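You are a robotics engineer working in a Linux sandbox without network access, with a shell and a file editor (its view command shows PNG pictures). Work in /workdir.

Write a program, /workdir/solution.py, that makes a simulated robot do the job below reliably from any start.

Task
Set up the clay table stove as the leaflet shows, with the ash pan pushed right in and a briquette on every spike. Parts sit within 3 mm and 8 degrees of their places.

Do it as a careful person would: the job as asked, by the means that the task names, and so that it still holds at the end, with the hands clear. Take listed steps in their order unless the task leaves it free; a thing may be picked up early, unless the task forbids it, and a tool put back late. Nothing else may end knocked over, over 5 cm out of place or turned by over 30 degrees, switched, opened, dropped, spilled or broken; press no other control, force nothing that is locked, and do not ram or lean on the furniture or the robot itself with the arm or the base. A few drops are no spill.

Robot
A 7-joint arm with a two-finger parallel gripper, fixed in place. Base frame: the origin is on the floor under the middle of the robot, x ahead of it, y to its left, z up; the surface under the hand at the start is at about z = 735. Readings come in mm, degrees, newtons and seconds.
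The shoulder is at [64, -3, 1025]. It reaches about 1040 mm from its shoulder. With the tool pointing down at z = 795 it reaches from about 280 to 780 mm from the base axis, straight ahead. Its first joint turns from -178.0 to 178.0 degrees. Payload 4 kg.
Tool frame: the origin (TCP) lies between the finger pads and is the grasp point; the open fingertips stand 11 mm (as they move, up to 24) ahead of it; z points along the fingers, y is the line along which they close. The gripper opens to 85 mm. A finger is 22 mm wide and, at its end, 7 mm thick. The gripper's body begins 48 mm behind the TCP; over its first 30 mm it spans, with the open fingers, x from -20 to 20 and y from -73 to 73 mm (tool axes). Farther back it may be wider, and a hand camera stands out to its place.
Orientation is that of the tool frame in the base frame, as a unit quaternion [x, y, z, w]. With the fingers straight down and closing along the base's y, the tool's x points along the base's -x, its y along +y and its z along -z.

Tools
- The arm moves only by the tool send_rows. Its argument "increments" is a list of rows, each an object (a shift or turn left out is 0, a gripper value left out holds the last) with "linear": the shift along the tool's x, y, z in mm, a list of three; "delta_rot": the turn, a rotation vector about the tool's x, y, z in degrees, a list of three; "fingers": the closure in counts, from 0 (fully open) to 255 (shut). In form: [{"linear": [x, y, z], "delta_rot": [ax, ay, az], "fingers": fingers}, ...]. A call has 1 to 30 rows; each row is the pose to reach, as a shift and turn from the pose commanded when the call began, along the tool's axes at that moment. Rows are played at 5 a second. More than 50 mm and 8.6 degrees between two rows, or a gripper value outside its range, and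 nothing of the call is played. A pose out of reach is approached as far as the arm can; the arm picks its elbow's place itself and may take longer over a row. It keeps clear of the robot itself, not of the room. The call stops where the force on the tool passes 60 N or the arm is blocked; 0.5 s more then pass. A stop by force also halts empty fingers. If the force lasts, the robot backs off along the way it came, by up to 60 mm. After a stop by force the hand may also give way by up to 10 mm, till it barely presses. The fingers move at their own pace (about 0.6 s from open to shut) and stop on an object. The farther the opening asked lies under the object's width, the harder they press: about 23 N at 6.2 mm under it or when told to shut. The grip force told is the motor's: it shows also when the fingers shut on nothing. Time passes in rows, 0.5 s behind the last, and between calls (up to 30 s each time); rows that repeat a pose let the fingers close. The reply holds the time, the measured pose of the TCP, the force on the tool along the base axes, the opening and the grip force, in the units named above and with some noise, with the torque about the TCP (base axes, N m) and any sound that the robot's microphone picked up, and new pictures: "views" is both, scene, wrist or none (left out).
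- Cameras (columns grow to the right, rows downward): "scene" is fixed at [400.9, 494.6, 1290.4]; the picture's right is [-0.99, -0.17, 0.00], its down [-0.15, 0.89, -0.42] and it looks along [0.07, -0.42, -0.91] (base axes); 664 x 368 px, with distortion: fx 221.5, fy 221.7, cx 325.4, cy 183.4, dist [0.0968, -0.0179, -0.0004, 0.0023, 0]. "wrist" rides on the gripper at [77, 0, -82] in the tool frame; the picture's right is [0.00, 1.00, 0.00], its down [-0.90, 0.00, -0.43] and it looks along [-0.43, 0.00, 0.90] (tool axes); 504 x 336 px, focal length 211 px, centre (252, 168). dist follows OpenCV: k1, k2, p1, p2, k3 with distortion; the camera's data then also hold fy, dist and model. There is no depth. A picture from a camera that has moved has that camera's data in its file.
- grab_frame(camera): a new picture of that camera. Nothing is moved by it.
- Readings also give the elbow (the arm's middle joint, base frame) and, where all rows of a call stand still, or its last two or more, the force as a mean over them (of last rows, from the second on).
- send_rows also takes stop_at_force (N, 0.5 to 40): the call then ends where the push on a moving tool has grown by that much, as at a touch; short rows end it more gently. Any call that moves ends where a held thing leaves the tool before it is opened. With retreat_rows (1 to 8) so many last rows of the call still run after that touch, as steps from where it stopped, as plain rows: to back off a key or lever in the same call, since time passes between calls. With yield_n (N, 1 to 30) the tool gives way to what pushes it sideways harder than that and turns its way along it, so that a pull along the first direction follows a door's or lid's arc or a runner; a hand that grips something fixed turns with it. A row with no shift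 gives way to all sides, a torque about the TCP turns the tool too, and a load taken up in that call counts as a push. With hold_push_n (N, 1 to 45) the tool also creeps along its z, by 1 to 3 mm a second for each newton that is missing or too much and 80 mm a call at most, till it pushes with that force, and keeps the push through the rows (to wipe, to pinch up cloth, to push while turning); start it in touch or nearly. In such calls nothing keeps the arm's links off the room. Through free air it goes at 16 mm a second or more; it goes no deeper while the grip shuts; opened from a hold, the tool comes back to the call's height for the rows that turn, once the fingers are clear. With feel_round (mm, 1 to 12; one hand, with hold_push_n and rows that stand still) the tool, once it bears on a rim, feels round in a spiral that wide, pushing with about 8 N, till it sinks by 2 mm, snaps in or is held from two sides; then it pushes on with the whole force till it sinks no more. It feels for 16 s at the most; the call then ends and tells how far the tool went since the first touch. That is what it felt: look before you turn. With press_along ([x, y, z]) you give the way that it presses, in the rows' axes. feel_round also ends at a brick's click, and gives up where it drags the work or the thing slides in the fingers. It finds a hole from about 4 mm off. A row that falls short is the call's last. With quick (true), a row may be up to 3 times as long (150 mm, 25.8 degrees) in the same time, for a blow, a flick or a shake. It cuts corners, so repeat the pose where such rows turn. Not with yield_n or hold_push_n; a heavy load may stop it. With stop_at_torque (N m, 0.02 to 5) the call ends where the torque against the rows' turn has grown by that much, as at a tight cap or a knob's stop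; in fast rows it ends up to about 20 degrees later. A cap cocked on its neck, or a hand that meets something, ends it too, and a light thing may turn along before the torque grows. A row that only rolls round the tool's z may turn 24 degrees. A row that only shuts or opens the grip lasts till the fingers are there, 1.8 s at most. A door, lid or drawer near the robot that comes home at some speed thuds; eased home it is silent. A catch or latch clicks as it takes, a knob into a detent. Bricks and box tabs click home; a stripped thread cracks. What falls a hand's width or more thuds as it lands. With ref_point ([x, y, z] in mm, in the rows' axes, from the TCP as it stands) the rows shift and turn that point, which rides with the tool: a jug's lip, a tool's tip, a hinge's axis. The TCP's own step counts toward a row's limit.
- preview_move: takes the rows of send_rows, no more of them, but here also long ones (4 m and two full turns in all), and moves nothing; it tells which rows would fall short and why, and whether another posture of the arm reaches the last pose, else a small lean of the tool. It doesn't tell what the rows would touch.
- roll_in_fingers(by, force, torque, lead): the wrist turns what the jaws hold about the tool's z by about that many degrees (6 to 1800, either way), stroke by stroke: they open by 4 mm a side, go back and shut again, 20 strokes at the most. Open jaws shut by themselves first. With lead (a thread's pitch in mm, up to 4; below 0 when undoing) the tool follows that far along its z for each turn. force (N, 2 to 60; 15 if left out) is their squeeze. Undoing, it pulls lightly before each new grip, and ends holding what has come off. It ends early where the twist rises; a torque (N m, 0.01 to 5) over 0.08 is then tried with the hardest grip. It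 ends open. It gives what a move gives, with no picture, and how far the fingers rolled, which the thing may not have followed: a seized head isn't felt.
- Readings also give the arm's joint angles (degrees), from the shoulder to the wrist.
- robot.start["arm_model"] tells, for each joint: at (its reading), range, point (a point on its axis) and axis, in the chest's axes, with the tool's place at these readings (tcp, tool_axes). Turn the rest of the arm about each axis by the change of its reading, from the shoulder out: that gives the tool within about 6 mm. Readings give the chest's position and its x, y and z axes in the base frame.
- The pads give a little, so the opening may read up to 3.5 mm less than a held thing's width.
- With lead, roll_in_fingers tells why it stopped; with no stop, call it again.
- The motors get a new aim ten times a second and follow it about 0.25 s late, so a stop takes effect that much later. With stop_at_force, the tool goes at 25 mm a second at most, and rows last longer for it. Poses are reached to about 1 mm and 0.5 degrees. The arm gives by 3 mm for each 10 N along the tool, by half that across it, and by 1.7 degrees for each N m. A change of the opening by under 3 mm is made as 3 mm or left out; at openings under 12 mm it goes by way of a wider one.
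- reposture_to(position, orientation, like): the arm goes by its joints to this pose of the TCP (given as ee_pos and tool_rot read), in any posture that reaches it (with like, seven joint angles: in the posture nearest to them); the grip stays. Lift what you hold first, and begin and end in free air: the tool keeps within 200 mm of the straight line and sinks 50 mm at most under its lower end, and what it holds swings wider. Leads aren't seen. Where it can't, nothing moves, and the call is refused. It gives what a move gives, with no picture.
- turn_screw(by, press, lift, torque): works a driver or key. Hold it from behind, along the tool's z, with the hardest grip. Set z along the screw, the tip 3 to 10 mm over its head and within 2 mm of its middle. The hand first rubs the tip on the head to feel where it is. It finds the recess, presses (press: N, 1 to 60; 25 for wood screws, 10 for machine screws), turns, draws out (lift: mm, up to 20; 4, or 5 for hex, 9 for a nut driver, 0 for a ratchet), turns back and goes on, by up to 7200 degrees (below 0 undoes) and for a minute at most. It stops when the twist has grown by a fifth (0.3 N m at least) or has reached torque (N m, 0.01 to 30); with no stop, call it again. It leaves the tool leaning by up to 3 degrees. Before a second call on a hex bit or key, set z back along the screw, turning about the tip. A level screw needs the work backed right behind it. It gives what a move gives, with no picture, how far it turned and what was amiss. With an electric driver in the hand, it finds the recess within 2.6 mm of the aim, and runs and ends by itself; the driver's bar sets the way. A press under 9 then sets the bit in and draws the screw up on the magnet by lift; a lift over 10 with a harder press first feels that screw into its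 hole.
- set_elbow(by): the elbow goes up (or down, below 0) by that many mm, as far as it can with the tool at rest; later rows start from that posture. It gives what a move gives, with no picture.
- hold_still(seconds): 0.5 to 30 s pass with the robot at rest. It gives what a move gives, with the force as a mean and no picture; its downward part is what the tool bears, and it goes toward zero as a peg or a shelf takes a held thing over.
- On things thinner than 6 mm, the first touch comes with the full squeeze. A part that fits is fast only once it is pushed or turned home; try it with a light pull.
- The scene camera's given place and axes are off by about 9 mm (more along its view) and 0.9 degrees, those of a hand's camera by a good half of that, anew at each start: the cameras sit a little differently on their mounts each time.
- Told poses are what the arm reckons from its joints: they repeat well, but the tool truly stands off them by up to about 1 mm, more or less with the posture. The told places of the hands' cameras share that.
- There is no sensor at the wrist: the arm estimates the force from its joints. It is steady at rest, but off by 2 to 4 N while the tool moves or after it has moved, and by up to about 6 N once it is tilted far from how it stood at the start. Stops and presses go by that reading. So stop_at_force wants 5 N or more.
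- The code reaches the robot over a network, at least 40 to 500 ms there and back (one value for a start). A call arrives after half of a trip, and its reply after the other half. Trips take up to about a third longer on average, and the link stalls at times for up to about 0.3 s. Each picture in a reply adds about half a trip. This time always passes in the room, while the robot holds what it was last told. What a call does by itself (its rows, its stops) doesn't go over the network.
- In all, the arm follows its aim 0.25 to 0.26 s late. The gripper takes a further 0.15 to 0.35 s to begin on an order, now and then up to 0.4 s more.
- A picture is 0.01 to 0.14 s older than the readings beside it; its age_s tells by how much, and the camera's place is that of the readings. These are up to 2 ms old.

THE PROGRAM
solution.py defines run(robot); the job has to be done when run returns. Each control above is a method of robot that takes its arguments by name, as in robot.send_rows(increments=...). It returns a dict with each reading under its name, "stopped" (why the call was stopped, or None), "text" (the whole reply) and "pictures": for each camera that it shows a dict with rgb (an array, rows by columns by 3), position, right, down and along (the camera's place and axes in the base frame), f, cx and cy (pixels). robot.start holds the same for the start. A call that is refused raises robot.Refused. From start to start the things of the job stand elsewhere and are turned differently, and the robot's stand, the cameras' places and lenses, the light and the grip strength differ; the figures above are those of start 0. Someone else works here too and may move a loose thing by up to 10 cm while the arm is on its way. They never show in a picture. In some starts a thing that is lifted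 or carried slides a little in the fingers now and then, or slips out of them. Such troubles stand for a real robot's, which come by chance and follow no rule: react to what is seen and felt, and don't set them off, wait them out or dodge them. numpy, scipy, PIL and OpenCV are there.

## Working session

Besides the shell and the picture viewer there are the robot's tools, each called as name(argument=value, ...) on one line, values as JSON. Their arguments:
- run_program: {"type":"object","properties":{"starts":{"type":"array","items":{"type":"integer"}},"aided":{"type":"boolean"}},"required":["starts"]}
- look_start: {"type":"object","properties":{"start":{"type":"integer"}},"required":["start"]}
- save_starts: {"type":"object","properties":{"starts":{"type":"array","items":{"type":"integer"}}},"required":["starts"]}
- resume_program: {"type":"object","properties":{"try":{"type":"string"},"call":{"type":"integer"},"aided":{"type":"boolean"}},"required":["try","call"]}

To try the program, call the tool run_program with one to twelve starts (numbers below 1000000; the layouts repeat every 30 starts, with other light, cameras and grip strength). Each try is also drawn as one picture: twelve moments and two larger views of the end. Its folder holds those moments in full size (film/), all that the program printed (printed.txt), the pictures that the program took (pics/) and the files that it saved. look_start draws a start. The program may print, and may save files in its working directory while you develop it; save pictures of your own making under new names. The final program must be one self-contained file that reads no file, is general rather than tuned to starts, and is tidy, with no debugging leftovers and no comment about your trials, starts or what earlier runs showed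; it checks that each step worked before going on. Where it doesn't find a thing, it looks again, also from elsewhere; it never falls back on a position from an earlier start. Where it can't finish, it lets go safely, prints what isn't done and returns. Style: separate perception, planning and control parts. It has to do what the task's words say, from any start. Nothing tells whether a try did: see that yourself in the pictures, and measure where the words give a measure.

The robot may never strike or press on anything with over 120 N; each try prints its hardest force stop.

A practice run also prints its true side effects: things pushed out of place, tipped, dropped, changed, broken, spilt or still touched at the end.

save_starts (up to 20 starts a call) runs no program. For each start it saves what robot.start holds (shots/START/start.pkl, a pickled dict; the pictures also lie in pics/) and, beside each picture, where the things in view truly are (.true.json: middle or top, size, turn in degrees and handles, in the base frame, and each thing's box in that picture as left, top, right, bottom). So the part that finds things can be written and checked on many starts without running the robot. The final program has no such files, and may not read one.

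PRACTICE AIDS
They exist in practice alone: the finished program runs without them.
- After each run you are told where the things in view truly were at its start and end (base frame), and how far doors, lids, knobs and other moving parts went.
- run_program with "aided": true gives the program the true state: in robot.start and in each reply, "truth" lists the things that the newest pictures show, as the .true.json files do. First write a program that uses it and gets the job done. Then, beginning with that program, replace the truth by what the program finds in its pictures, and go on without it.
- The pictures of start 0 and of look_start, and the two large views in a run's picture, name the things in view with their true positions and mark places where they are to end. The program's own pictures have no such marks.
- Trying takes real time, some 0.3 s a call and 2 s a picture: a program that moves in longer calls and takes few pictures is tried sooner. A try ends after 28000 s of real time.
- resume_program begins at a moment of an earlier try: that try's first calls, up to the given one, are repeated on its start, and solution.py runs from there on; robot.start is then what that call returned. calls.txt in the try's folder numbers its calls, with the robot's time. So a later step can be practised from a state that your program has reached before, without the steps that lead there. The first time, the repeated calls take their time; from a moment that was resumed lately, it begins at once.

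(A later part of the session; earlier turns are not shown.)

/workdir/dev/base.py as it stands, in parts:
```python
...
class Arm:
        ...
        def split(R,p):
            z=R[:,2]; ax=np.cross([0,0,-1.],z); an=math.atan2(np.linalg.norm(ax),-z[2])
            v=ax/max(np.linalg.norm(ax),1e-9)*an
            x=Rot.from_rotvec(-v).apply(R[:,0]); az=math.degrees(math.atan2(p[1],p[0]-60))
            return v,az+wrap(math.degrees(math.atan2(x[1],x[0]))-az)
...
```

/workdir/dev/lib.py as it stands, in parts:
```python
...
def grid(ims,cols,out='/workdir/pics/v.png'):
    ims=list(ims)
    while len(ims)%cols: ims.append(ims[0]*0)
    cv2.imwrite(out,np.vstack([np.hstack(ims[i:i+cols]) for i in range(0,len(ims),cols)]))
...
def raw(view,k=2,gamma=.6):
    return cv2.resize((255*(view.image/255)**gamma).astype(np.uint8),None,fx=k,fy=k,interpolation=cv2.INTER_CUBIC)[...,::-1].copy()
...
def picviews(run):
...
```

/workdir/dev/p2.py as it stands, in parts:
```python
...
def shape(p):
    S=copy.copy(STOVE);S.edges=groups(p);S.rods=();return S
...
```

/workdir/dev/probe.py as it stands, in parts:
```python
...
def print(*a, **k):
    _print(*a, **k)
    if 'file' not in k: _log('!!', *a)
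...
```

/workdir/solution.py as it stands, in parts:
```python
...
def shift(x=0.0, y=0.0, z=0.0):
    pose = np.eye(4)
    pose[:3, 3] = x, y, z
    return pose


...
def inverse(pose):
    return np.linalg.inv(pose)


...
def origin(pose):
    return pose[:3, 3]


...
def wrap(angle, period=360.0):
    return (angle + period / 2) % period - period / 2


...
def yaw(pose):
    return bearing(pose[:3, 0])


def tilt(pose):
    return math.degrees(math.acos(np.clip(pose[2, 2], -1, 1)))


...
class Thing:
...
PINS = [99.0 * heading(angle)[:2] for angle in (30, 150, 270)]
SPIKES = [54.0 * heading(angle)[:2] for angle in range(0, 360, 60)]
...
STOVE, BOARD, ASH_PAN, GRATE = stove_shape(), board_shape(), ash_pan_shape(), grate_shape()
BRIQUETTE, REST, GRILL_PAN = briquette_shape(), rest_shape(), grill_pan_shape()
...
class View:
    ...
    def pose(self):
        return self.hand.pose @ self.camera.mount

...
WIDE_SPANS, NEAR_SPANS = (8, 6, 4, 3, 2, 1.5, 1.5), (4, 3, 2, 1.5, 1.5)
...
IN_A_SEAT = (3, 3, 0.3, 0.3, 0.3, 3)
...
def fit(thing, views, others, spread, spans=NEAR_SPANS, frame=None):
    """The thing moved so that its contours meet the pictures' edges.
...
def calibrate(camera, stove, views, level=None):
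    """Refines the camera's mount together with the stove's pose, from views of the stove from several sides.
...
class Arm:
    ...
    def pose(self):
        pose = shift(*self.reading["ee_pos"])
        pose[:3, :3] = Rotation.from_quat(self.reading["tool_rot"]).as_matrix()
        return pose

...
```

run_program(starts=[3004,3107,3219,3310,3431,3553,3645,3766,3887,3980,4072,4198])

```text
start 3004: the program ran to its end; ended at 714 s after 346 calls; force stops 0; side effects: none; picture: runs/062_start3004/film.png
truly, at the start (base frame, mm): ash pan middle [540.0, 11.0, 760.0], turned 0.0 degrees; spiked grate middle [702.0, -41.0, 776.0], turned -60.0 degrees; short charcoal briquette middle [525.0, -196.0, 771.0], turned -90.0 degrees; short charcoal briquette middle [595.0, -196.0, 771.0], turned -79.0 degrees; short charcoal briquette middle [665.0, -196.0, 771.0], turned -68.0 degrees; short charcoal briquette middle [745.0, -222.0, 771.0], turned -120.0 degrees; short charcoal briquette middle [520.0, -126.0, 771.0], turned -46.0 degrees; short charcoal briquette middle [588.0, -131.0, 771.0], turned -35.0 degrees; pan rest middle [508.0, 384.0, 758.0], turned -90.0 degrees; pan rest middle [442.0, 419.0, 748.0], turned 102.0 degrees; pan rest middle [508.0, 272.0, 758.0], turned -90.0 degrees; domed grill pan middle [638.0, 499.0, 775.0], turned 0.0 degrees; clay table stove middle [672.0, 194.0, 801.0], turned -90.0 degrees; stove kit board middle [640.0, 194.0, 748.0], turned -90.0 degrees
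truly, at the end (base frame, mm): ash pan middle [634.0, 193.0, 772.0], turned -90.0 degrees; pan rest middle [672.0, 95.0, 858.0], turned 71.0 degrees; domed grill pan middle [671.0, 193.0, 901.0], turned -91.0 degrees; clay table stove middle [672.0, 194.0, 801.0], turned -90.0 degrees; stove kit board middle [640.0, 194.0, 748.0], turned -90.0 degrees
The stove is set up.

start 3107: the program ran to its end; ended at 844 s after 352 calls; force stops 0; side effects: none; picture: runs/062_start3107/film.png
truly, at the start (base frame, mm): ash pan middle [490.0, -39.0, 760.0], turned 0.0 degrees; spiked grate middle [652.0, -91.0, 776.0], turned -60.0 degrees; short charcoal briquette middle [453.0, -235.0, 771.0], turned -81.0 degrees; short charcoal briquette middle [545.0, -246.0, 771.0], turned -79.0 degrees; short charcoal briquette middle [615.0, -246.0, 771.0], turned -68.0 degrees; short charcoal briquette middle [717.0, -260.0, 771.0], turned -131.0 degrees; short charcoal briquette middle [406.0, -122.0, 761.0], turned -172.0 degrees; short charcoal briquette middle [538.0, -181.0, 771.0], turned -35.0 degrees; pan rest middle [432.0, 285.0, 758.0], turned -57.0 degrees; pan rest middle [516.0, 292.0, 758.0], turned -16.0 degrees; pan rest middle [458.0, 222.0, 758.0], turned -90.0 degrees; domed grill pan middle [588.0, 449.0, 775.0], turned 0.0 degrees; clay table stove middle [622.0, 144.0, 801.0], turned -90.0 degrees; stove kit board middle [590.0, 144.0, 748.0], turned -90.0 degrees
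truly, at the end (base frame, mm): ash pan middle [583.0, 145.0, 772.0], turned -90.0 degrees; pan rest middle [537.0, 193.0, 858.0], turned -57.0 degrees; domed grill pan middle [622.0, 145.0, 901.0], turned -90.0 degrees; clay table stove middle [622.0, 144.0, 801.0], turned -90.0 degrees; stove kit board middle [590.0, 144.0, 748.0], turned -90.0 degrees
The stove is set up.

start 3219: the program ran to its end; ended at 687 s after 346 calls; force stops 0; side effects: none; picture: runs/062_start3219/film.png
truly, at the start (base frame, mm): ash pan middle [490.0, -39.0, 760.0], turned 0.0 degrees; spiked grate middle [652.0, -91.0, 776.0], turned -60.0 degrees; short charcoal briquette middle [475.0, -246.0, 771.0], turned -90.0 degrees; short charcoal briquette middle [545.0, -246.0, 771.0], turned -79.0 degrees; short charcoal briquette middle [615.0, -246.0, 771.0], turned -68.0 degrees; short charcoal briquette middle [693.0, -277.0, 771.0], turned 96.0 degrees; short charcoal briquette middle [401.0, -122.0, 761.0], turned 112.0 degrees; short charcoal briquette middle [538.0, -181.0, 771.0], turned -35.0 degrees; pan rest middle [403.0, 364.0, 748.0], turned 92.0 degrees; pan rest middle [458.0, 278.0, 758.0], turned -90.0 degrees; pan rest middle [458.0, 222.0, 758.0], turned -90.0 degrees; domed grill pan middle [588.0, 449.0, 775.0], turned 0.0 degrees; stove leaflet middle [870.0, -186.0, 868.0], turned -90.0 degrees; clay table stove middle [622.0, 144.0, 801.0], turned -90.0 degrees; stove kit board middle [590.0, 144.0, 748.0], turned -90.0 degrees
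truly, at the end (base frame, mm): ash pan middle [583.0, 143.0, 772.0], turned -90.0 degrees; pan rest middle [537.0, 193.0, 858.0], turned -60.0 degrees; domed grill pan middle [622.0, 144.0, 901.0], turned -90.0 degrees; clay table stove middle [622.0, 144.0, 801.0], turned -90.0 degrees; stove kit board middle [590.0, 144.0, 748.0], turned -90.0 degrees
The stove is set up.

start 3310: the program ran to its end; ended at 796 s after 355 calls; force stops 0; side effects: none; picture: runs/062_start3310/film.png
truly, at the start (base frame, mm): ash pan middle [490.0, 11.0, 760.0], turned 0.0 degrees; spiked grate middle [652.0, -41.0, 776.0], turned -60.0 degrees; short charcoal briquette middle [475.0, -196.0, 771.0], turned -90.0 degrees; short charcoal briquette middle [545.0, -196.0, 771.0], turned -79.0 degrees; short charcoal briquette middle [615.0, -196.0, 771.0], turned -68.0 degrees; short charcoal briquette middle [707.0, -229.0, 771.0], turned 62.0 degrees; short charcoal briquette middle [470.0, -126.0, 771.0], turned -46.0 degrees; short charcoal briquette middle [538.0, -131.0, 771.0], turned -35.0 degrees; pan rest middle [369.0, 414.0, 748.0], turned -58.0 degrees; pan rest middle [538.0, 368.0, 758.0], turned -48.0 degrees; pan rest middle [458.0, 272.0, 758.0], turned -90.0 degrees; domed grill pan middle [613.0, 547.0, 775.0], turned -177.0 degrees; clay table stove middle [622.0, 194.0, 801.0], turned -90.0 degrees
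truly, at the end (base frame, mm): ash pan middle [583.0, 194.0, 772.0], turned -90.0 degrees; domed grill pan middle [623.0, 194.0, 901.0], turned 90.0 degrees; clay table stove middle [622.0, 194.0, 801.0], turned -90.0 degrees; stove kit board middle [590.0, 194.0, 748.0], turned -90.0 degrees
pan rest 1: things are not where they were around the pan rest
The stove is set up.

start 3431: the program ran to its end; ended at 744 s after 343 calls; force stops 0; side effects: none; picture: runs/062_start3431/film.png
truly, at the start (base frame, mm): ash pan middle [540.0, 61.0, 760.0], turned 0.0 degrees; spiked grate middle [702.0, 9.0, 776.0], turned -60.0 degrees; short charcoal briquette middle [525.0, -146.0, 771.0], turned -90.0 degrees; short charcoal briquette middle [595.0, -146.0, 771.0], turned -79.0 degrees; short charcoal briquette middle [659.0, -155.0, 771.0], turned 29.0 degrees; short charcoal briquette middle [735.0, -146.0, 771.0], turned -57.0 degrees; short charcoal briquette middle [520.0, -76.0, 771.0], turned -46.0 degrees; short charcoal briquette middle [588.0, -81.0, 771.0], turned -35.0 degrees; pan rest middle [508.0, 434.0, 758.0], turned -90.0 degrees; pan rest middle [437.0, 464.0, 748.0], turned -59.0 degrees; pan rest middle [466.0, 58.0, 748.0], turned 1.0 degrees; domed grill pan middle [638.0, 549.0, 775.0], turned 0.0 degrees; clay table stove middle [672.0, 244.0, 801.0], turned -90.0 degrees; stove kit board middle [640.0, 244.0, 748.0], turned -90.0 degrees
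truly, at the end (base frame, mm): ash pan middle [634.0, 244.0, 772.0], turned -90.0 degrees; pan rest middle [672.0, 145.0, 858.0], turned 1.0 degrees; domed grill pan middle [672.0, 244.0, 901.0], turned -90.0 degrees; clay table stove middle [672.0, 244.0, 801.0], turned -90.0 degrees; stove kit board middle [640.0, 244.0, 748.0], turned -90.0 degrees
The stove is set up.

start 3553: the program ran to its end; ended at 768 s after 364 calls; force stops 0; side effects: none; picture: runs/062_start3553/film.png
truly, at the start (base frame, mm): ash pan middle [490.0, 11.0, 760.0], turned 0.0 degrees; spiked grate middle [652.0, -41.0, 776.0], turned -60.0 degrees; short charcoal briquette middle [458.0, -162.0, 771.0], turned 5.0 degrees; short charcoal briquette middle [545.0, -196.0, 771.0], turned -79.0 degrees; short charcoal briquette middle [615.0, -196.0, 771.0], turned -68.0 degrees; short charcoal briquette middle [682.0, -211.0, 771.0], turned 32.0 degrees; short charcoal briquette middle [407.0, -93.0, 761.0], turned 90.0 degrees; short charcoal briquette middle [538.0, -131.0, 771.0], turned -35.0 degrees; pan rest middle [537.0, 340.0, 758.0], turned 29.0 degrees; pan rest middle [405.0, 431.0, 748.0], turned -12.0 degrees; pan rest middle [458.0, 272.0, 758.0], turned -90.0 degrees; domed grill pan middle [588.0, 499.0, 775.0], turned 0.0 degrees; clay table stove middle [622.0, 194.0, 801.0], turned -90.0 degrees; stove kit board middle [590.0, 194.0, 748.0], turned -90.0 degrees
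truly, at the end (base frame, mm): ash pan middle [583.0, 195.0, 772.0], turned -90.0 degrees; pan rest middle [537.0, 244.0, 858.0], turned 18.0 degrees; domed grill pan middle [622.0, 194.0, 901.0], turned -90.0 degrees; clay table stove middle [622.0, 194.0, 801.0], turned -90.0 degrees; stove kit board middle [590.0, 194.0, 748.0], turned -90.0 degrees
grate: things are not where they were around the grate
The stove is set up.

start 3645: the program ran to its end; ended at 765 s after 338 calls; force stops 0; side effects: none; picture: runs/062_start3645/film.png
truly, at the start (base frame, mm): ash pan middle [490.0, 161.0, 760.0], turned 0.0 degrees; spiked grate middle [652.0, 109.0, 776.0], turned -60.0 degrees; short charcoal briquette middle [442.0, -38.0, 771.0], turned 92.0 degrees; short charcoal briquette middle [545.0, -46.0, 771.0], turned -79.0 degrees; short charcoal briquette middle [615.0, -46.0, 771.0], turned -68.0 degrees; short charcoal briquette middle [685.0, -46.0, 771.0], turned -57.0 degrees; short charcoal briquette middle [384.0, 86.0, 761.0], turned -48.0 degrees; short charcoal briquette middle [538.0, 19.0, 771.0], turned -35.0 degrees; pan rest middle [385.0, 581.0, 748.0], turned 3.0 degrees; pan rest middle [493.0, 486.0, 758.0], turned -16.0 degrees; pan rest middle [458.0, 422.0, 758.0], turned -90.0 degrees; domed grill pan middle [588.0, 649.0, 775.0], turned 0.0 degrees
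truly, at the end (base frame, mm): ash pan middle [583.0, 344.0, 772.0], turned -90.0 degrees; domed grill pan middle [623.0, 343.0, 901.0], turned -90.0 degrees; clay table stove middle [622.0, 344.0, 801.0], turned -90.0 degrees; stove kit board middle [590.0, 344.0, 748.0], turned -90.0 degrees
The stove is set up.

start 3766: the program ran to its end; ended at 933 s after 431 calls; force stops 0; side effects: none; picture: runs/062_start3766/film.png
truly, at the start (base frame, mm): ash pan middle [490.0, 161.0, 760.0], turned 0.0 degrees; spiked grate middle [652.0, 109.0, 776.0], turned -60.0 degrees; short charcoal briquette middle [455.0, -42.0, 771.0], turned -32.0 degrees; short charcoal briquette middle [545.0, -46.0, 771.0], turned -79.0 degrees; short charcoal briquette middle [615.0, -46.0, 771.0], turned -68.0 degrees; short charcoal briquette middle [685.0, -46.0, 771.0], turned -57.0 degrees; short charcoal briquette middle [470.0, 24.0, 771.0], turned -46.0 degrees; short charcoal briquette middle [538.0, 19.0, 771.0], turned -35.0 degrees; pan rest middle [381.0, 579.0, 748.0], turned 128.0 degrees; pan rest middle [434.0, 482.0, 758.0], turned -144.0 degrees; pan rest middle [372.0, 196.0, 748.0], turned 76.0 degrees; domed grill pan middle [588.0, 649.0, 775.0], turned 0.0 degrees
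truly, at the end (base frame, mm): ash pan middle [583.0, 343.0, 772.0], turned -90.0 degrees; pan rest middle [537.0, 393.0, 858.0], turned -174.0 degrees; domed grill pan middle [623.0, 344.0, 901.0], turned -90.0 degrees; clay table stove middle [622.0, 344.0, 801.0], turned -90.0 degrees; stove kit board middle [590.0, 344.0, 748.0], turned -90.0 degrees
ash pan: things are not where they were around the ash pan
briquette 6: a move was stopped (stopped in row 5: the held thing left the tool; the commanded pose is now the measured one)
pan rest 3: a move was stopped (stopped in row 5: the held thing left the tool; the commanded pose is now the measured one)
The stove is set up.

start 3887: the program ran to its end; ended at 1039 s after 463 calls; force stops 0; side effects: none; picture: runs/062_start3887/film.png
truly, at the start (base frame, mm): ash pan middle [490.0, -39.0, 760.0], turned 0.0 degrees; spiked grate middle [652.0, -91.0, 776.0], turned -60.0 degrees; short charcoal briquette middle [453.0, -235.0, 771.0], turned -81.0 degrees; short charcoal briquette middle [545.0, -246.0, 771.0], turned -79.0 degrees; short charcoal briquette middle [615.0, -246.0, 771.0], turned -68.0 degrees; short charcoal briquette middle [717.0, -260.0, 771.0], turned -131.0 degrees; short charcoal briquette middle [406.0, -122.0, 761.0], turned -172.0 degrees; short charcoal briquette middle [538.0, -181.0, 771.0], turned -35.0 degrees; pan rest middle [432.0, 285.0, 758.0], turned -57.0 degrees; pan rest middle [516.0, 292.0, 758.0], turned -16.0 degrees; pan rest middle [458.0, 222.0, 758.0], turned -90.0 degrees; domed grill pan middle [588.0, 449.0, 775.0], turned 0.0 degrees; clay table stove middle [622.0, 144.0, 801.0], turned -90.0 degrees; stove kit board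 middle [590.0, 144.0, 748.0], turned -90.0 degrees
truly, at the end (base frame, mm): ash pan middle [583.0, 144.0, 772.0], turned -90.0 degrees; pan rest middle [537.0, 194.0, 858.0], turned -58.0 degrees; domed grill pan middle [622.0, 144.0, 901.0], turned -90.0 degrees; clay table stove middle [622.0, 144.0, 801.0], turned -90.0 degrees; stove kit board middle [590.0, 144.0, 748.0], turned -90.0 degrees
ash pan: a move was stopped (stopped in row 5: the held thing left the tool; the commanded pose is now the measured one)
briquette 4: things are not where they were around the briquette
briquette 5: a move was stopped (stopped in row 5: the held thing left the tool; the commanded pose is now the measured one)
The stove is set up.

start 3980: the program ran to its end; ended at 725 s after 344 calls; force stops 0; side effects: none; picture: runs/062_start3980/film.png
truly, at the start (base frame, mm): ash pan middle [540.0, 161.0, 760.0], turned 0.0 degrees; spiked grate middle [702.0, 109.0, 776.0], turned -60.0 degrees; short charcoal briquette middle [504.0, -56.0, 771.0], turned -152.0 degrees; short charcoal briquette middle [595.0, -46.0, 771.0], turned -79.0 degrees; short charcoal briquette middle [665.0, -46.0, 771.0], turned -68.0 degrees; short charcoal briquette middle [768.0, -65.0, 771.0], turned 43.0 degrees; short charcoal briquette middle [520.0, 24.0, 771.0], turned -46.0 degrees; short charcoal briquette middle [588.0, 19.0, 771.0], turned -35.0 degrees; pan rest middle [448.0, 588.0, 748.0], turned -124.0 degrees; pan rest middle [508.0, 478.0, 758.0], turned -90.0 degrees; pan rest middle [508.0, 422.0, 758.0], turned -90.0 degrees; domed grill pan middle [638.0, 649.0, 775.0], turned 0.0 degrees; clay table stove middle [672.0, 344.0, 801.0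], turned -90.0 degrees; stove kit board middle [640.0, 344.0, 748.0], turned -90.0 degrees
truly, at the end (base frame, mm): ash pan middle [633.0, 344.0, 772.0], turned -90.0 degrees; pan rest middle [586.0, 393.0, 858.0], turned -90.0 degrees; domed grill pan middle [672.0, 344.0, 901.0], turned -90.0 degrees; clay table stove middle [672.0, 344.0, 801.0], turned -90.0 degrees; stove kit board middle [640.0, 344.0, 748.0], turned -90.0 degrees
The stove is set up.

start 4072: the program ran to its end; ended at 726 s after 353 calls; force stops 0; side effects: none; picture: runs/062_start4072/film.png
truly, at the start (base frame, mm): ash pan middle [540.0, 111.0, 760.0], turned 0.0 degrees; spiked grate middle [702.0, 59.0, 776.0], turned -60.0 degrees; short charcoal briquette middle [525.0, -96.0, 771.0], turned -90.0 degrees; short charcoal briquette middle [595.0, -96.0, 771.0], turned -79.0 degrees; short charcoal briquette middle [665.0, -96.0, 771.0], turned -68.0 degrees; short charcoal briquette middle [769.0, -129.0, 771.0], turned -1.0 degrees; short charcoal briquette middle [520.0, -26.0, 771.0], turned -46.0 degrees; short charcoal briquette middle [588.0, -31.0, 771.0], turned -35.0 degrees; pan rest middle [562.0, 450.0, 758.0], turned 40.0 degrees; pan rest middle [508.0, 428.0, 758.0], turned -90.0 degrees; pan rest middle [508.0, 372.0, 758.0], turned -90.0 degrees; domed grill pan middle [646.0, 658.0, 775.0], turned -172.0 degrees
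truly, at the end (base frame, mm): ash pan middle [633.0, 294.0, 772.0], turned -90.0 degrees; pan rest middle [587.0, 344.0, 858.0], turned -91.0 degrees; domed grill pan middle [673.0, 293.0, 901.0], turned 90.0 degrees; clay table stove middle [672.0, 294.0, 801.0], turned -90.0 degrees; stove kit board middle [640.0, 294.0, 748.0], turned -90.0 degrees
grate: things are not where they were around the grate
The stove is set up.

start 4198: the program ran to its end; ended at 777 s after 380 calls; force stops 0; side effects: none; picture: runs/062_start4198/film.png
truly, at the start (base frame, mm): ash pan middle [490.0, -39.0, 760.0], turned 0.0 degrees; spiked grate middle [652.0, -91.0, 776.0], turned -60.0 degrees; short charcoal briquette middle [475.0, -246.0, 771.0], turned -90.0 degrees; short charcoal briquette middle [545.0, -246.0, 771.0], turned -79.0 degrees; short charcoal briquette middle [615.0, -246.0, 771.0], turned -68.0 degrees; short charcoal briquette middle [680.0, -275.0, 771.0], turned -130.0 degrees; short charcoal briquette middle [470.0, -176.0, 771.0], turned -46.0 degrees; short charcoal briquette middle [538.0, -181.0, 771.0], turned -35.0 degrees; pan rest middle [385.0, 374.0, 748.0], turned -4.0 degrees; pan rest middle [458.0, 278.0, 758.0], turned -90.0 degrees; pan rest middle [458.0, 222.0, 758.0], turned -90.0 degrees; domed grill pan middle [588.0, 449.0, 775.0], turned 0.0 degrees; clay table stove middle [622.0, 144.0, 801.0], turned -90.0 degrees; stove kit board middle [590.0, 144.0, 748.0], turned -90.0 degrees
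truly, at the end (base frame, mm): ash pan middle [583.0, 144.0, 772.0], turned -90.0 degrees; short charcoal briquette middle [595.0, 98.0, 822.0], turned -30.0 degrees; pan rest middle [623.0, 45.0, 858.0], turned -150.0 degrees; domed grill pan middle [623.0, 143.0, 901.0], turned -90.0 degrees; clay table stove middle [622.0, 144.0, 801.0], turned -90.0 degrees; stove kit board middle [590.0, 144.0, 748.0], turned -90.0 degrees
briquette 1: things are not where they were around the briquette
The stove is set up.
```

```bash
cd /workdir && cmp solution.py runs/062_start4198/solution.py && cmp solution.py runs/061_start1226/solution.py && cat > dev/final.py <<'EOF'
from lib import *
S={0:(672,294),1:(722,294),2:(722,244),3:(722,194),4:(672,194),5:(672,144),6:(672,244),7:(622,194),8:(672,294),9:(622,144),10:(622,194),11:(672,244),12:(672,194),13:(622,194),14:(622,194),15:(622,344),16:(622,344),17:(622,144),18:(622,194),19:(722,194),20:(672,344),21:(672,244),22:(672,294),23:(622,194),24:(622,244),25:(722,244),26:(672,144),27:(672,244),28:(622,144),29:(722,94)}
ims=[]
for r in sorted(glob.glob('/workdir/runs/06[12]_start*')):
    run=r.split('/')[-1];n=int(run.split('start')[1]);x,y=S[n%30]
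    V,cam=picviews(run);cam.told=cam.mount
    stove=calibrate(cam,Thing(STOVE,shift(x,y,745)),V[:10],745)
    mouth=np.array([x,y,845.]);c=[]
    for v in V:
        d=mouth-origin(v.pose);a=v.pose[:3,2];al=d@a
        if np.linalg.norm(d-al*a)<25 and 170<al<245:c.append(v)
    c=c[-3:]
    stove=fit(stove,c,[],IN_A_SEAT);P=stove.pose
    parts=[Thing(GRATE,P@shift(z=46))]+[Thing(BRIQUETTE,P@shift(*s,51)) for s in SPIKES]+[Thing(REST,P@shift(*p,100)) for p in PINS]
    res=[]
    for t in parts:
        f=fit(t,c,[stove]+[o for o in parts if o is not t],(3,3,1,1,1,4),WIDE_SPANS[1:]);o=inverse(t.pose)@f.pose
        res.append((np.linalg.norm(f.centre-t.centre),math.hypot(tilt(o),abs(wrap(yaw(o),60)) if t.shape.period else 0),f.support))
    res=np.array(res);print(n,'worst mm %.1f deg %.1f  least support %.2f'%(res[:,0].max(),res[:,1].max(),res[:,2].min()),flush=True)
    im=raw(c[1],1)[18:318,102:402].copy();cv2.putText(im,str(n),(5,20),0,.7,(0,255,255),2);ims.append(im)
grid(ims,6)
EOF
dev/py final.py; awk 'length>120' solution.py | wc -l; grep -n -E "open\(|pickle|truth|^import|^from" solution.py; python -m pyflakes solution.py 2>&1 | head -5; head -22 solution.py
```

```text
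1226 worst mm 1.6 deg 1.1  least support 0.68
1325 worst mm 1.8 deg 1.9  least support 0.68
1409 worst mm 1.3 deg 1.8  least support 0.67
1533 worst mm 1.8 deg 1.8  least support 0.64
1626 worst mm 1.4 deg 0.9  least support 0.73
1742 worst mm 1.5 deg 1.1  least support 0.70
1827 worst mm 1.5 deg 1.1  least support 0.69
1939 worst mm 1.4 deg 0.8  least support 0.74
2011 worst mm 2.3 deg 2.4  least support 0.58
2144 worst mm 1.9 deg 1.7  least support 0.66
2238 worst mm 1.8 deg 0.9  least support 0.69
2352 worst mm 2.0 deg 2.0  least support 0.54
3004 worst mm 1.4 deg 1.7  least support 0.69
3107 worst mm 2.2 deg 1.4  least support 0.72
3219 worst mm 1.3 deg 1.0  least support 0.67
3310 worst mm 1.8 deg 0.9  least support 0.69
3431 worst mm 2.0 deg 2.8  least support 0.63
3553 worst mm 2.3 deg 2.2  least support 0.65
3645 worst mm 1.7 deg 0.7  least support 0.74
3766 worst mm 1.4 deg 0.9  least support 0.70
3887 worst mm 2.2 deg 0.9  least support 0.72
3980 worst mm 1.1 deg 0.6  least support 0.73
4072 worst mm 1.6 deg 1.0  least support 0.67
4198 worst mm 1.9 deg 2.3  least support 0.56
0
6:import collections
7:import contextlib
8:import functools
9:import itertools
10:import math
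11:from dataclasses import dataclass, replace
13:import cv2
14:import numpy as np
15:from scipy import fft
16:from scipy.spatial import ConvexHull
17:from scipy.spatial.transform import Rotation
python3.13: No module named pyflakes
"""Sets up the clay table stove: ash pan, grate, briquettes, pan rests, grill pan.

Lengths are in mm, angles in degrees, poses are 4x4 matrices in the base frame.
The file has five parts: geometry, models, perception, planning, control.
"""
import collections
import contextlib
import functools
import itertools
import math
from dataclasses import dataclass, replace

import cv2
import numpy as np
from scipy import fft
from scipy.spatial import ConvexHull
from scipy.spatial.transform import Rotation


# =============================================================================
# Geometry
# =============================================================================
```

View /workdir/pics/v.png

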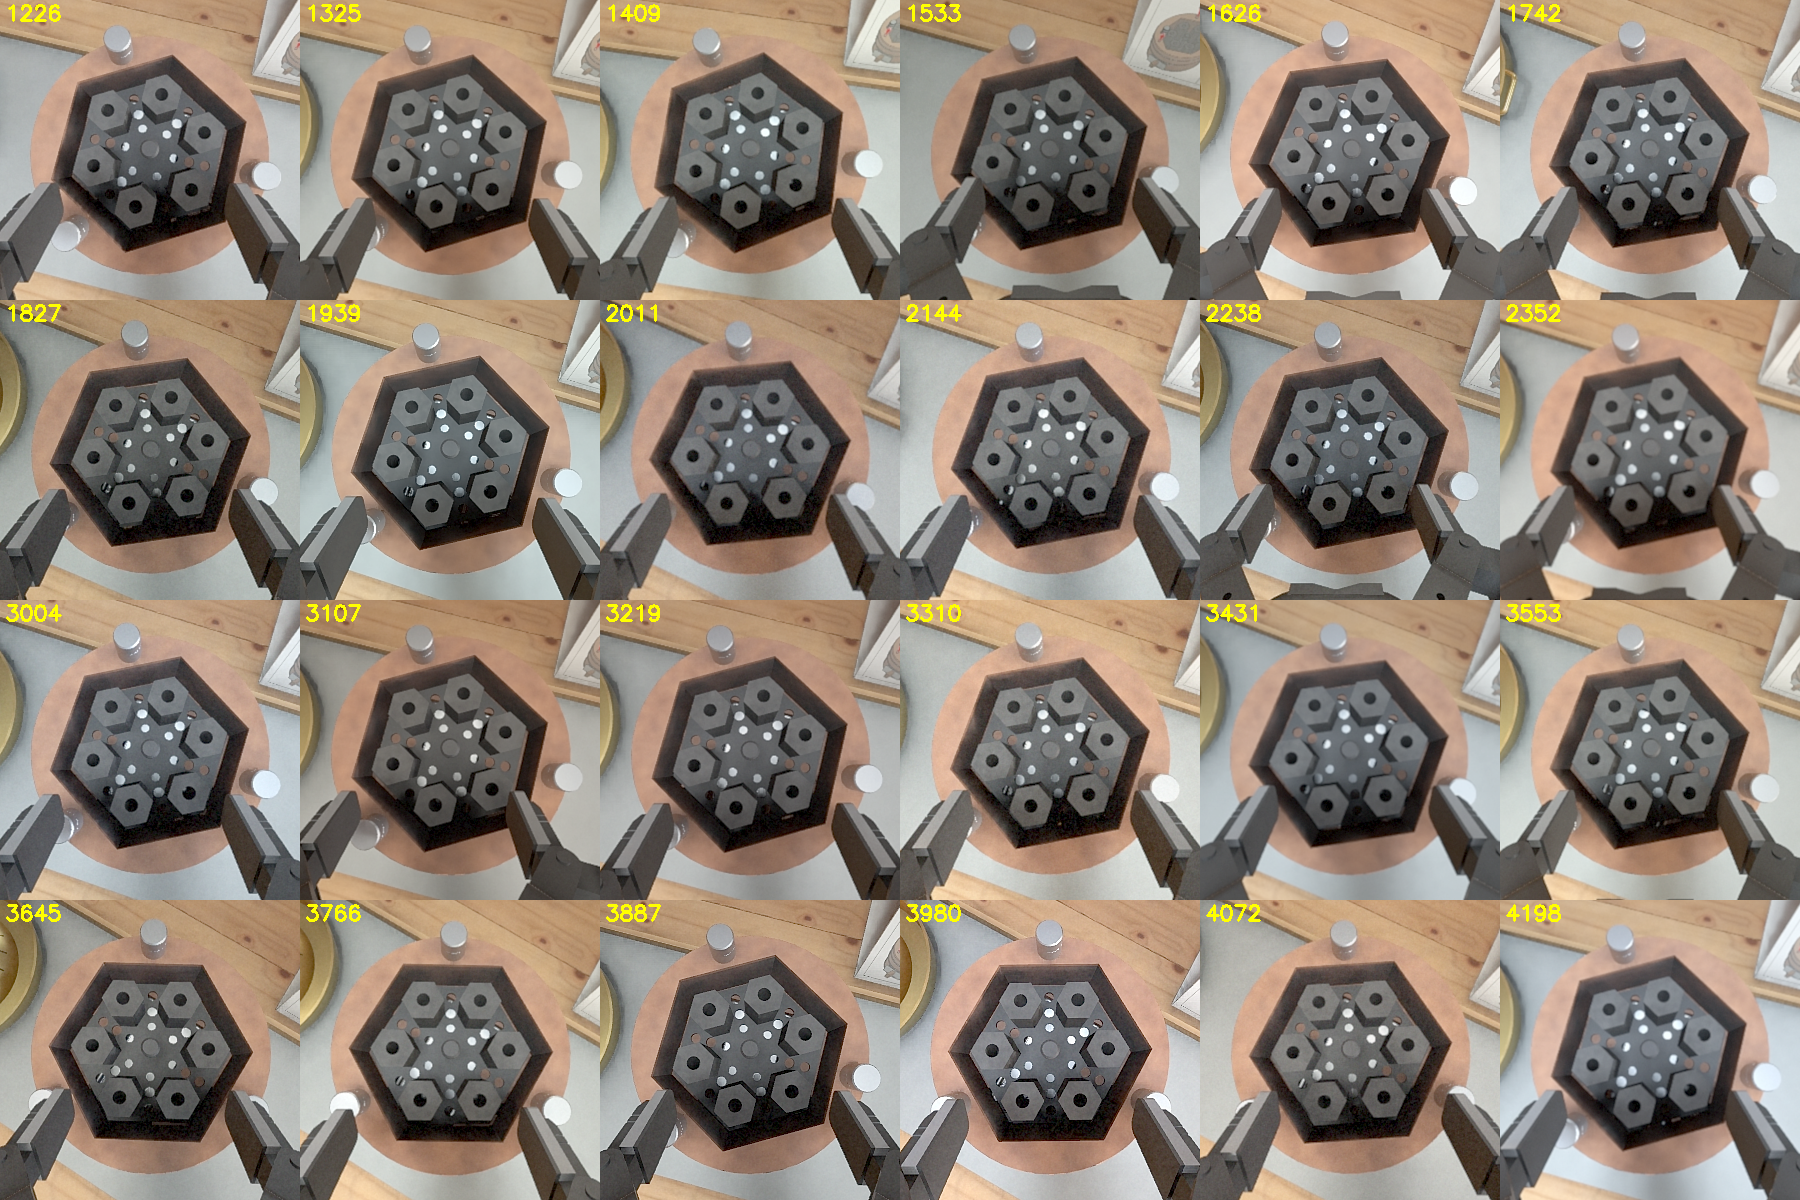

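```bash
cd /workdir && cmp solution.py old/solution_v7.py && echo "identical to tested v7" && python -c "import ast;t=ast.parse(open('solution.py').read());print([n.name for n in t.body if isinstance(n,ast.FunctionDef) and n.name=='run'])" && wc -l solution.py && grep -nE "open\(|np\.load|pickle|imread|imwrite|truth" solution.py | head
```

```text
identical to tested v7
['run']
1882 solution.py
```

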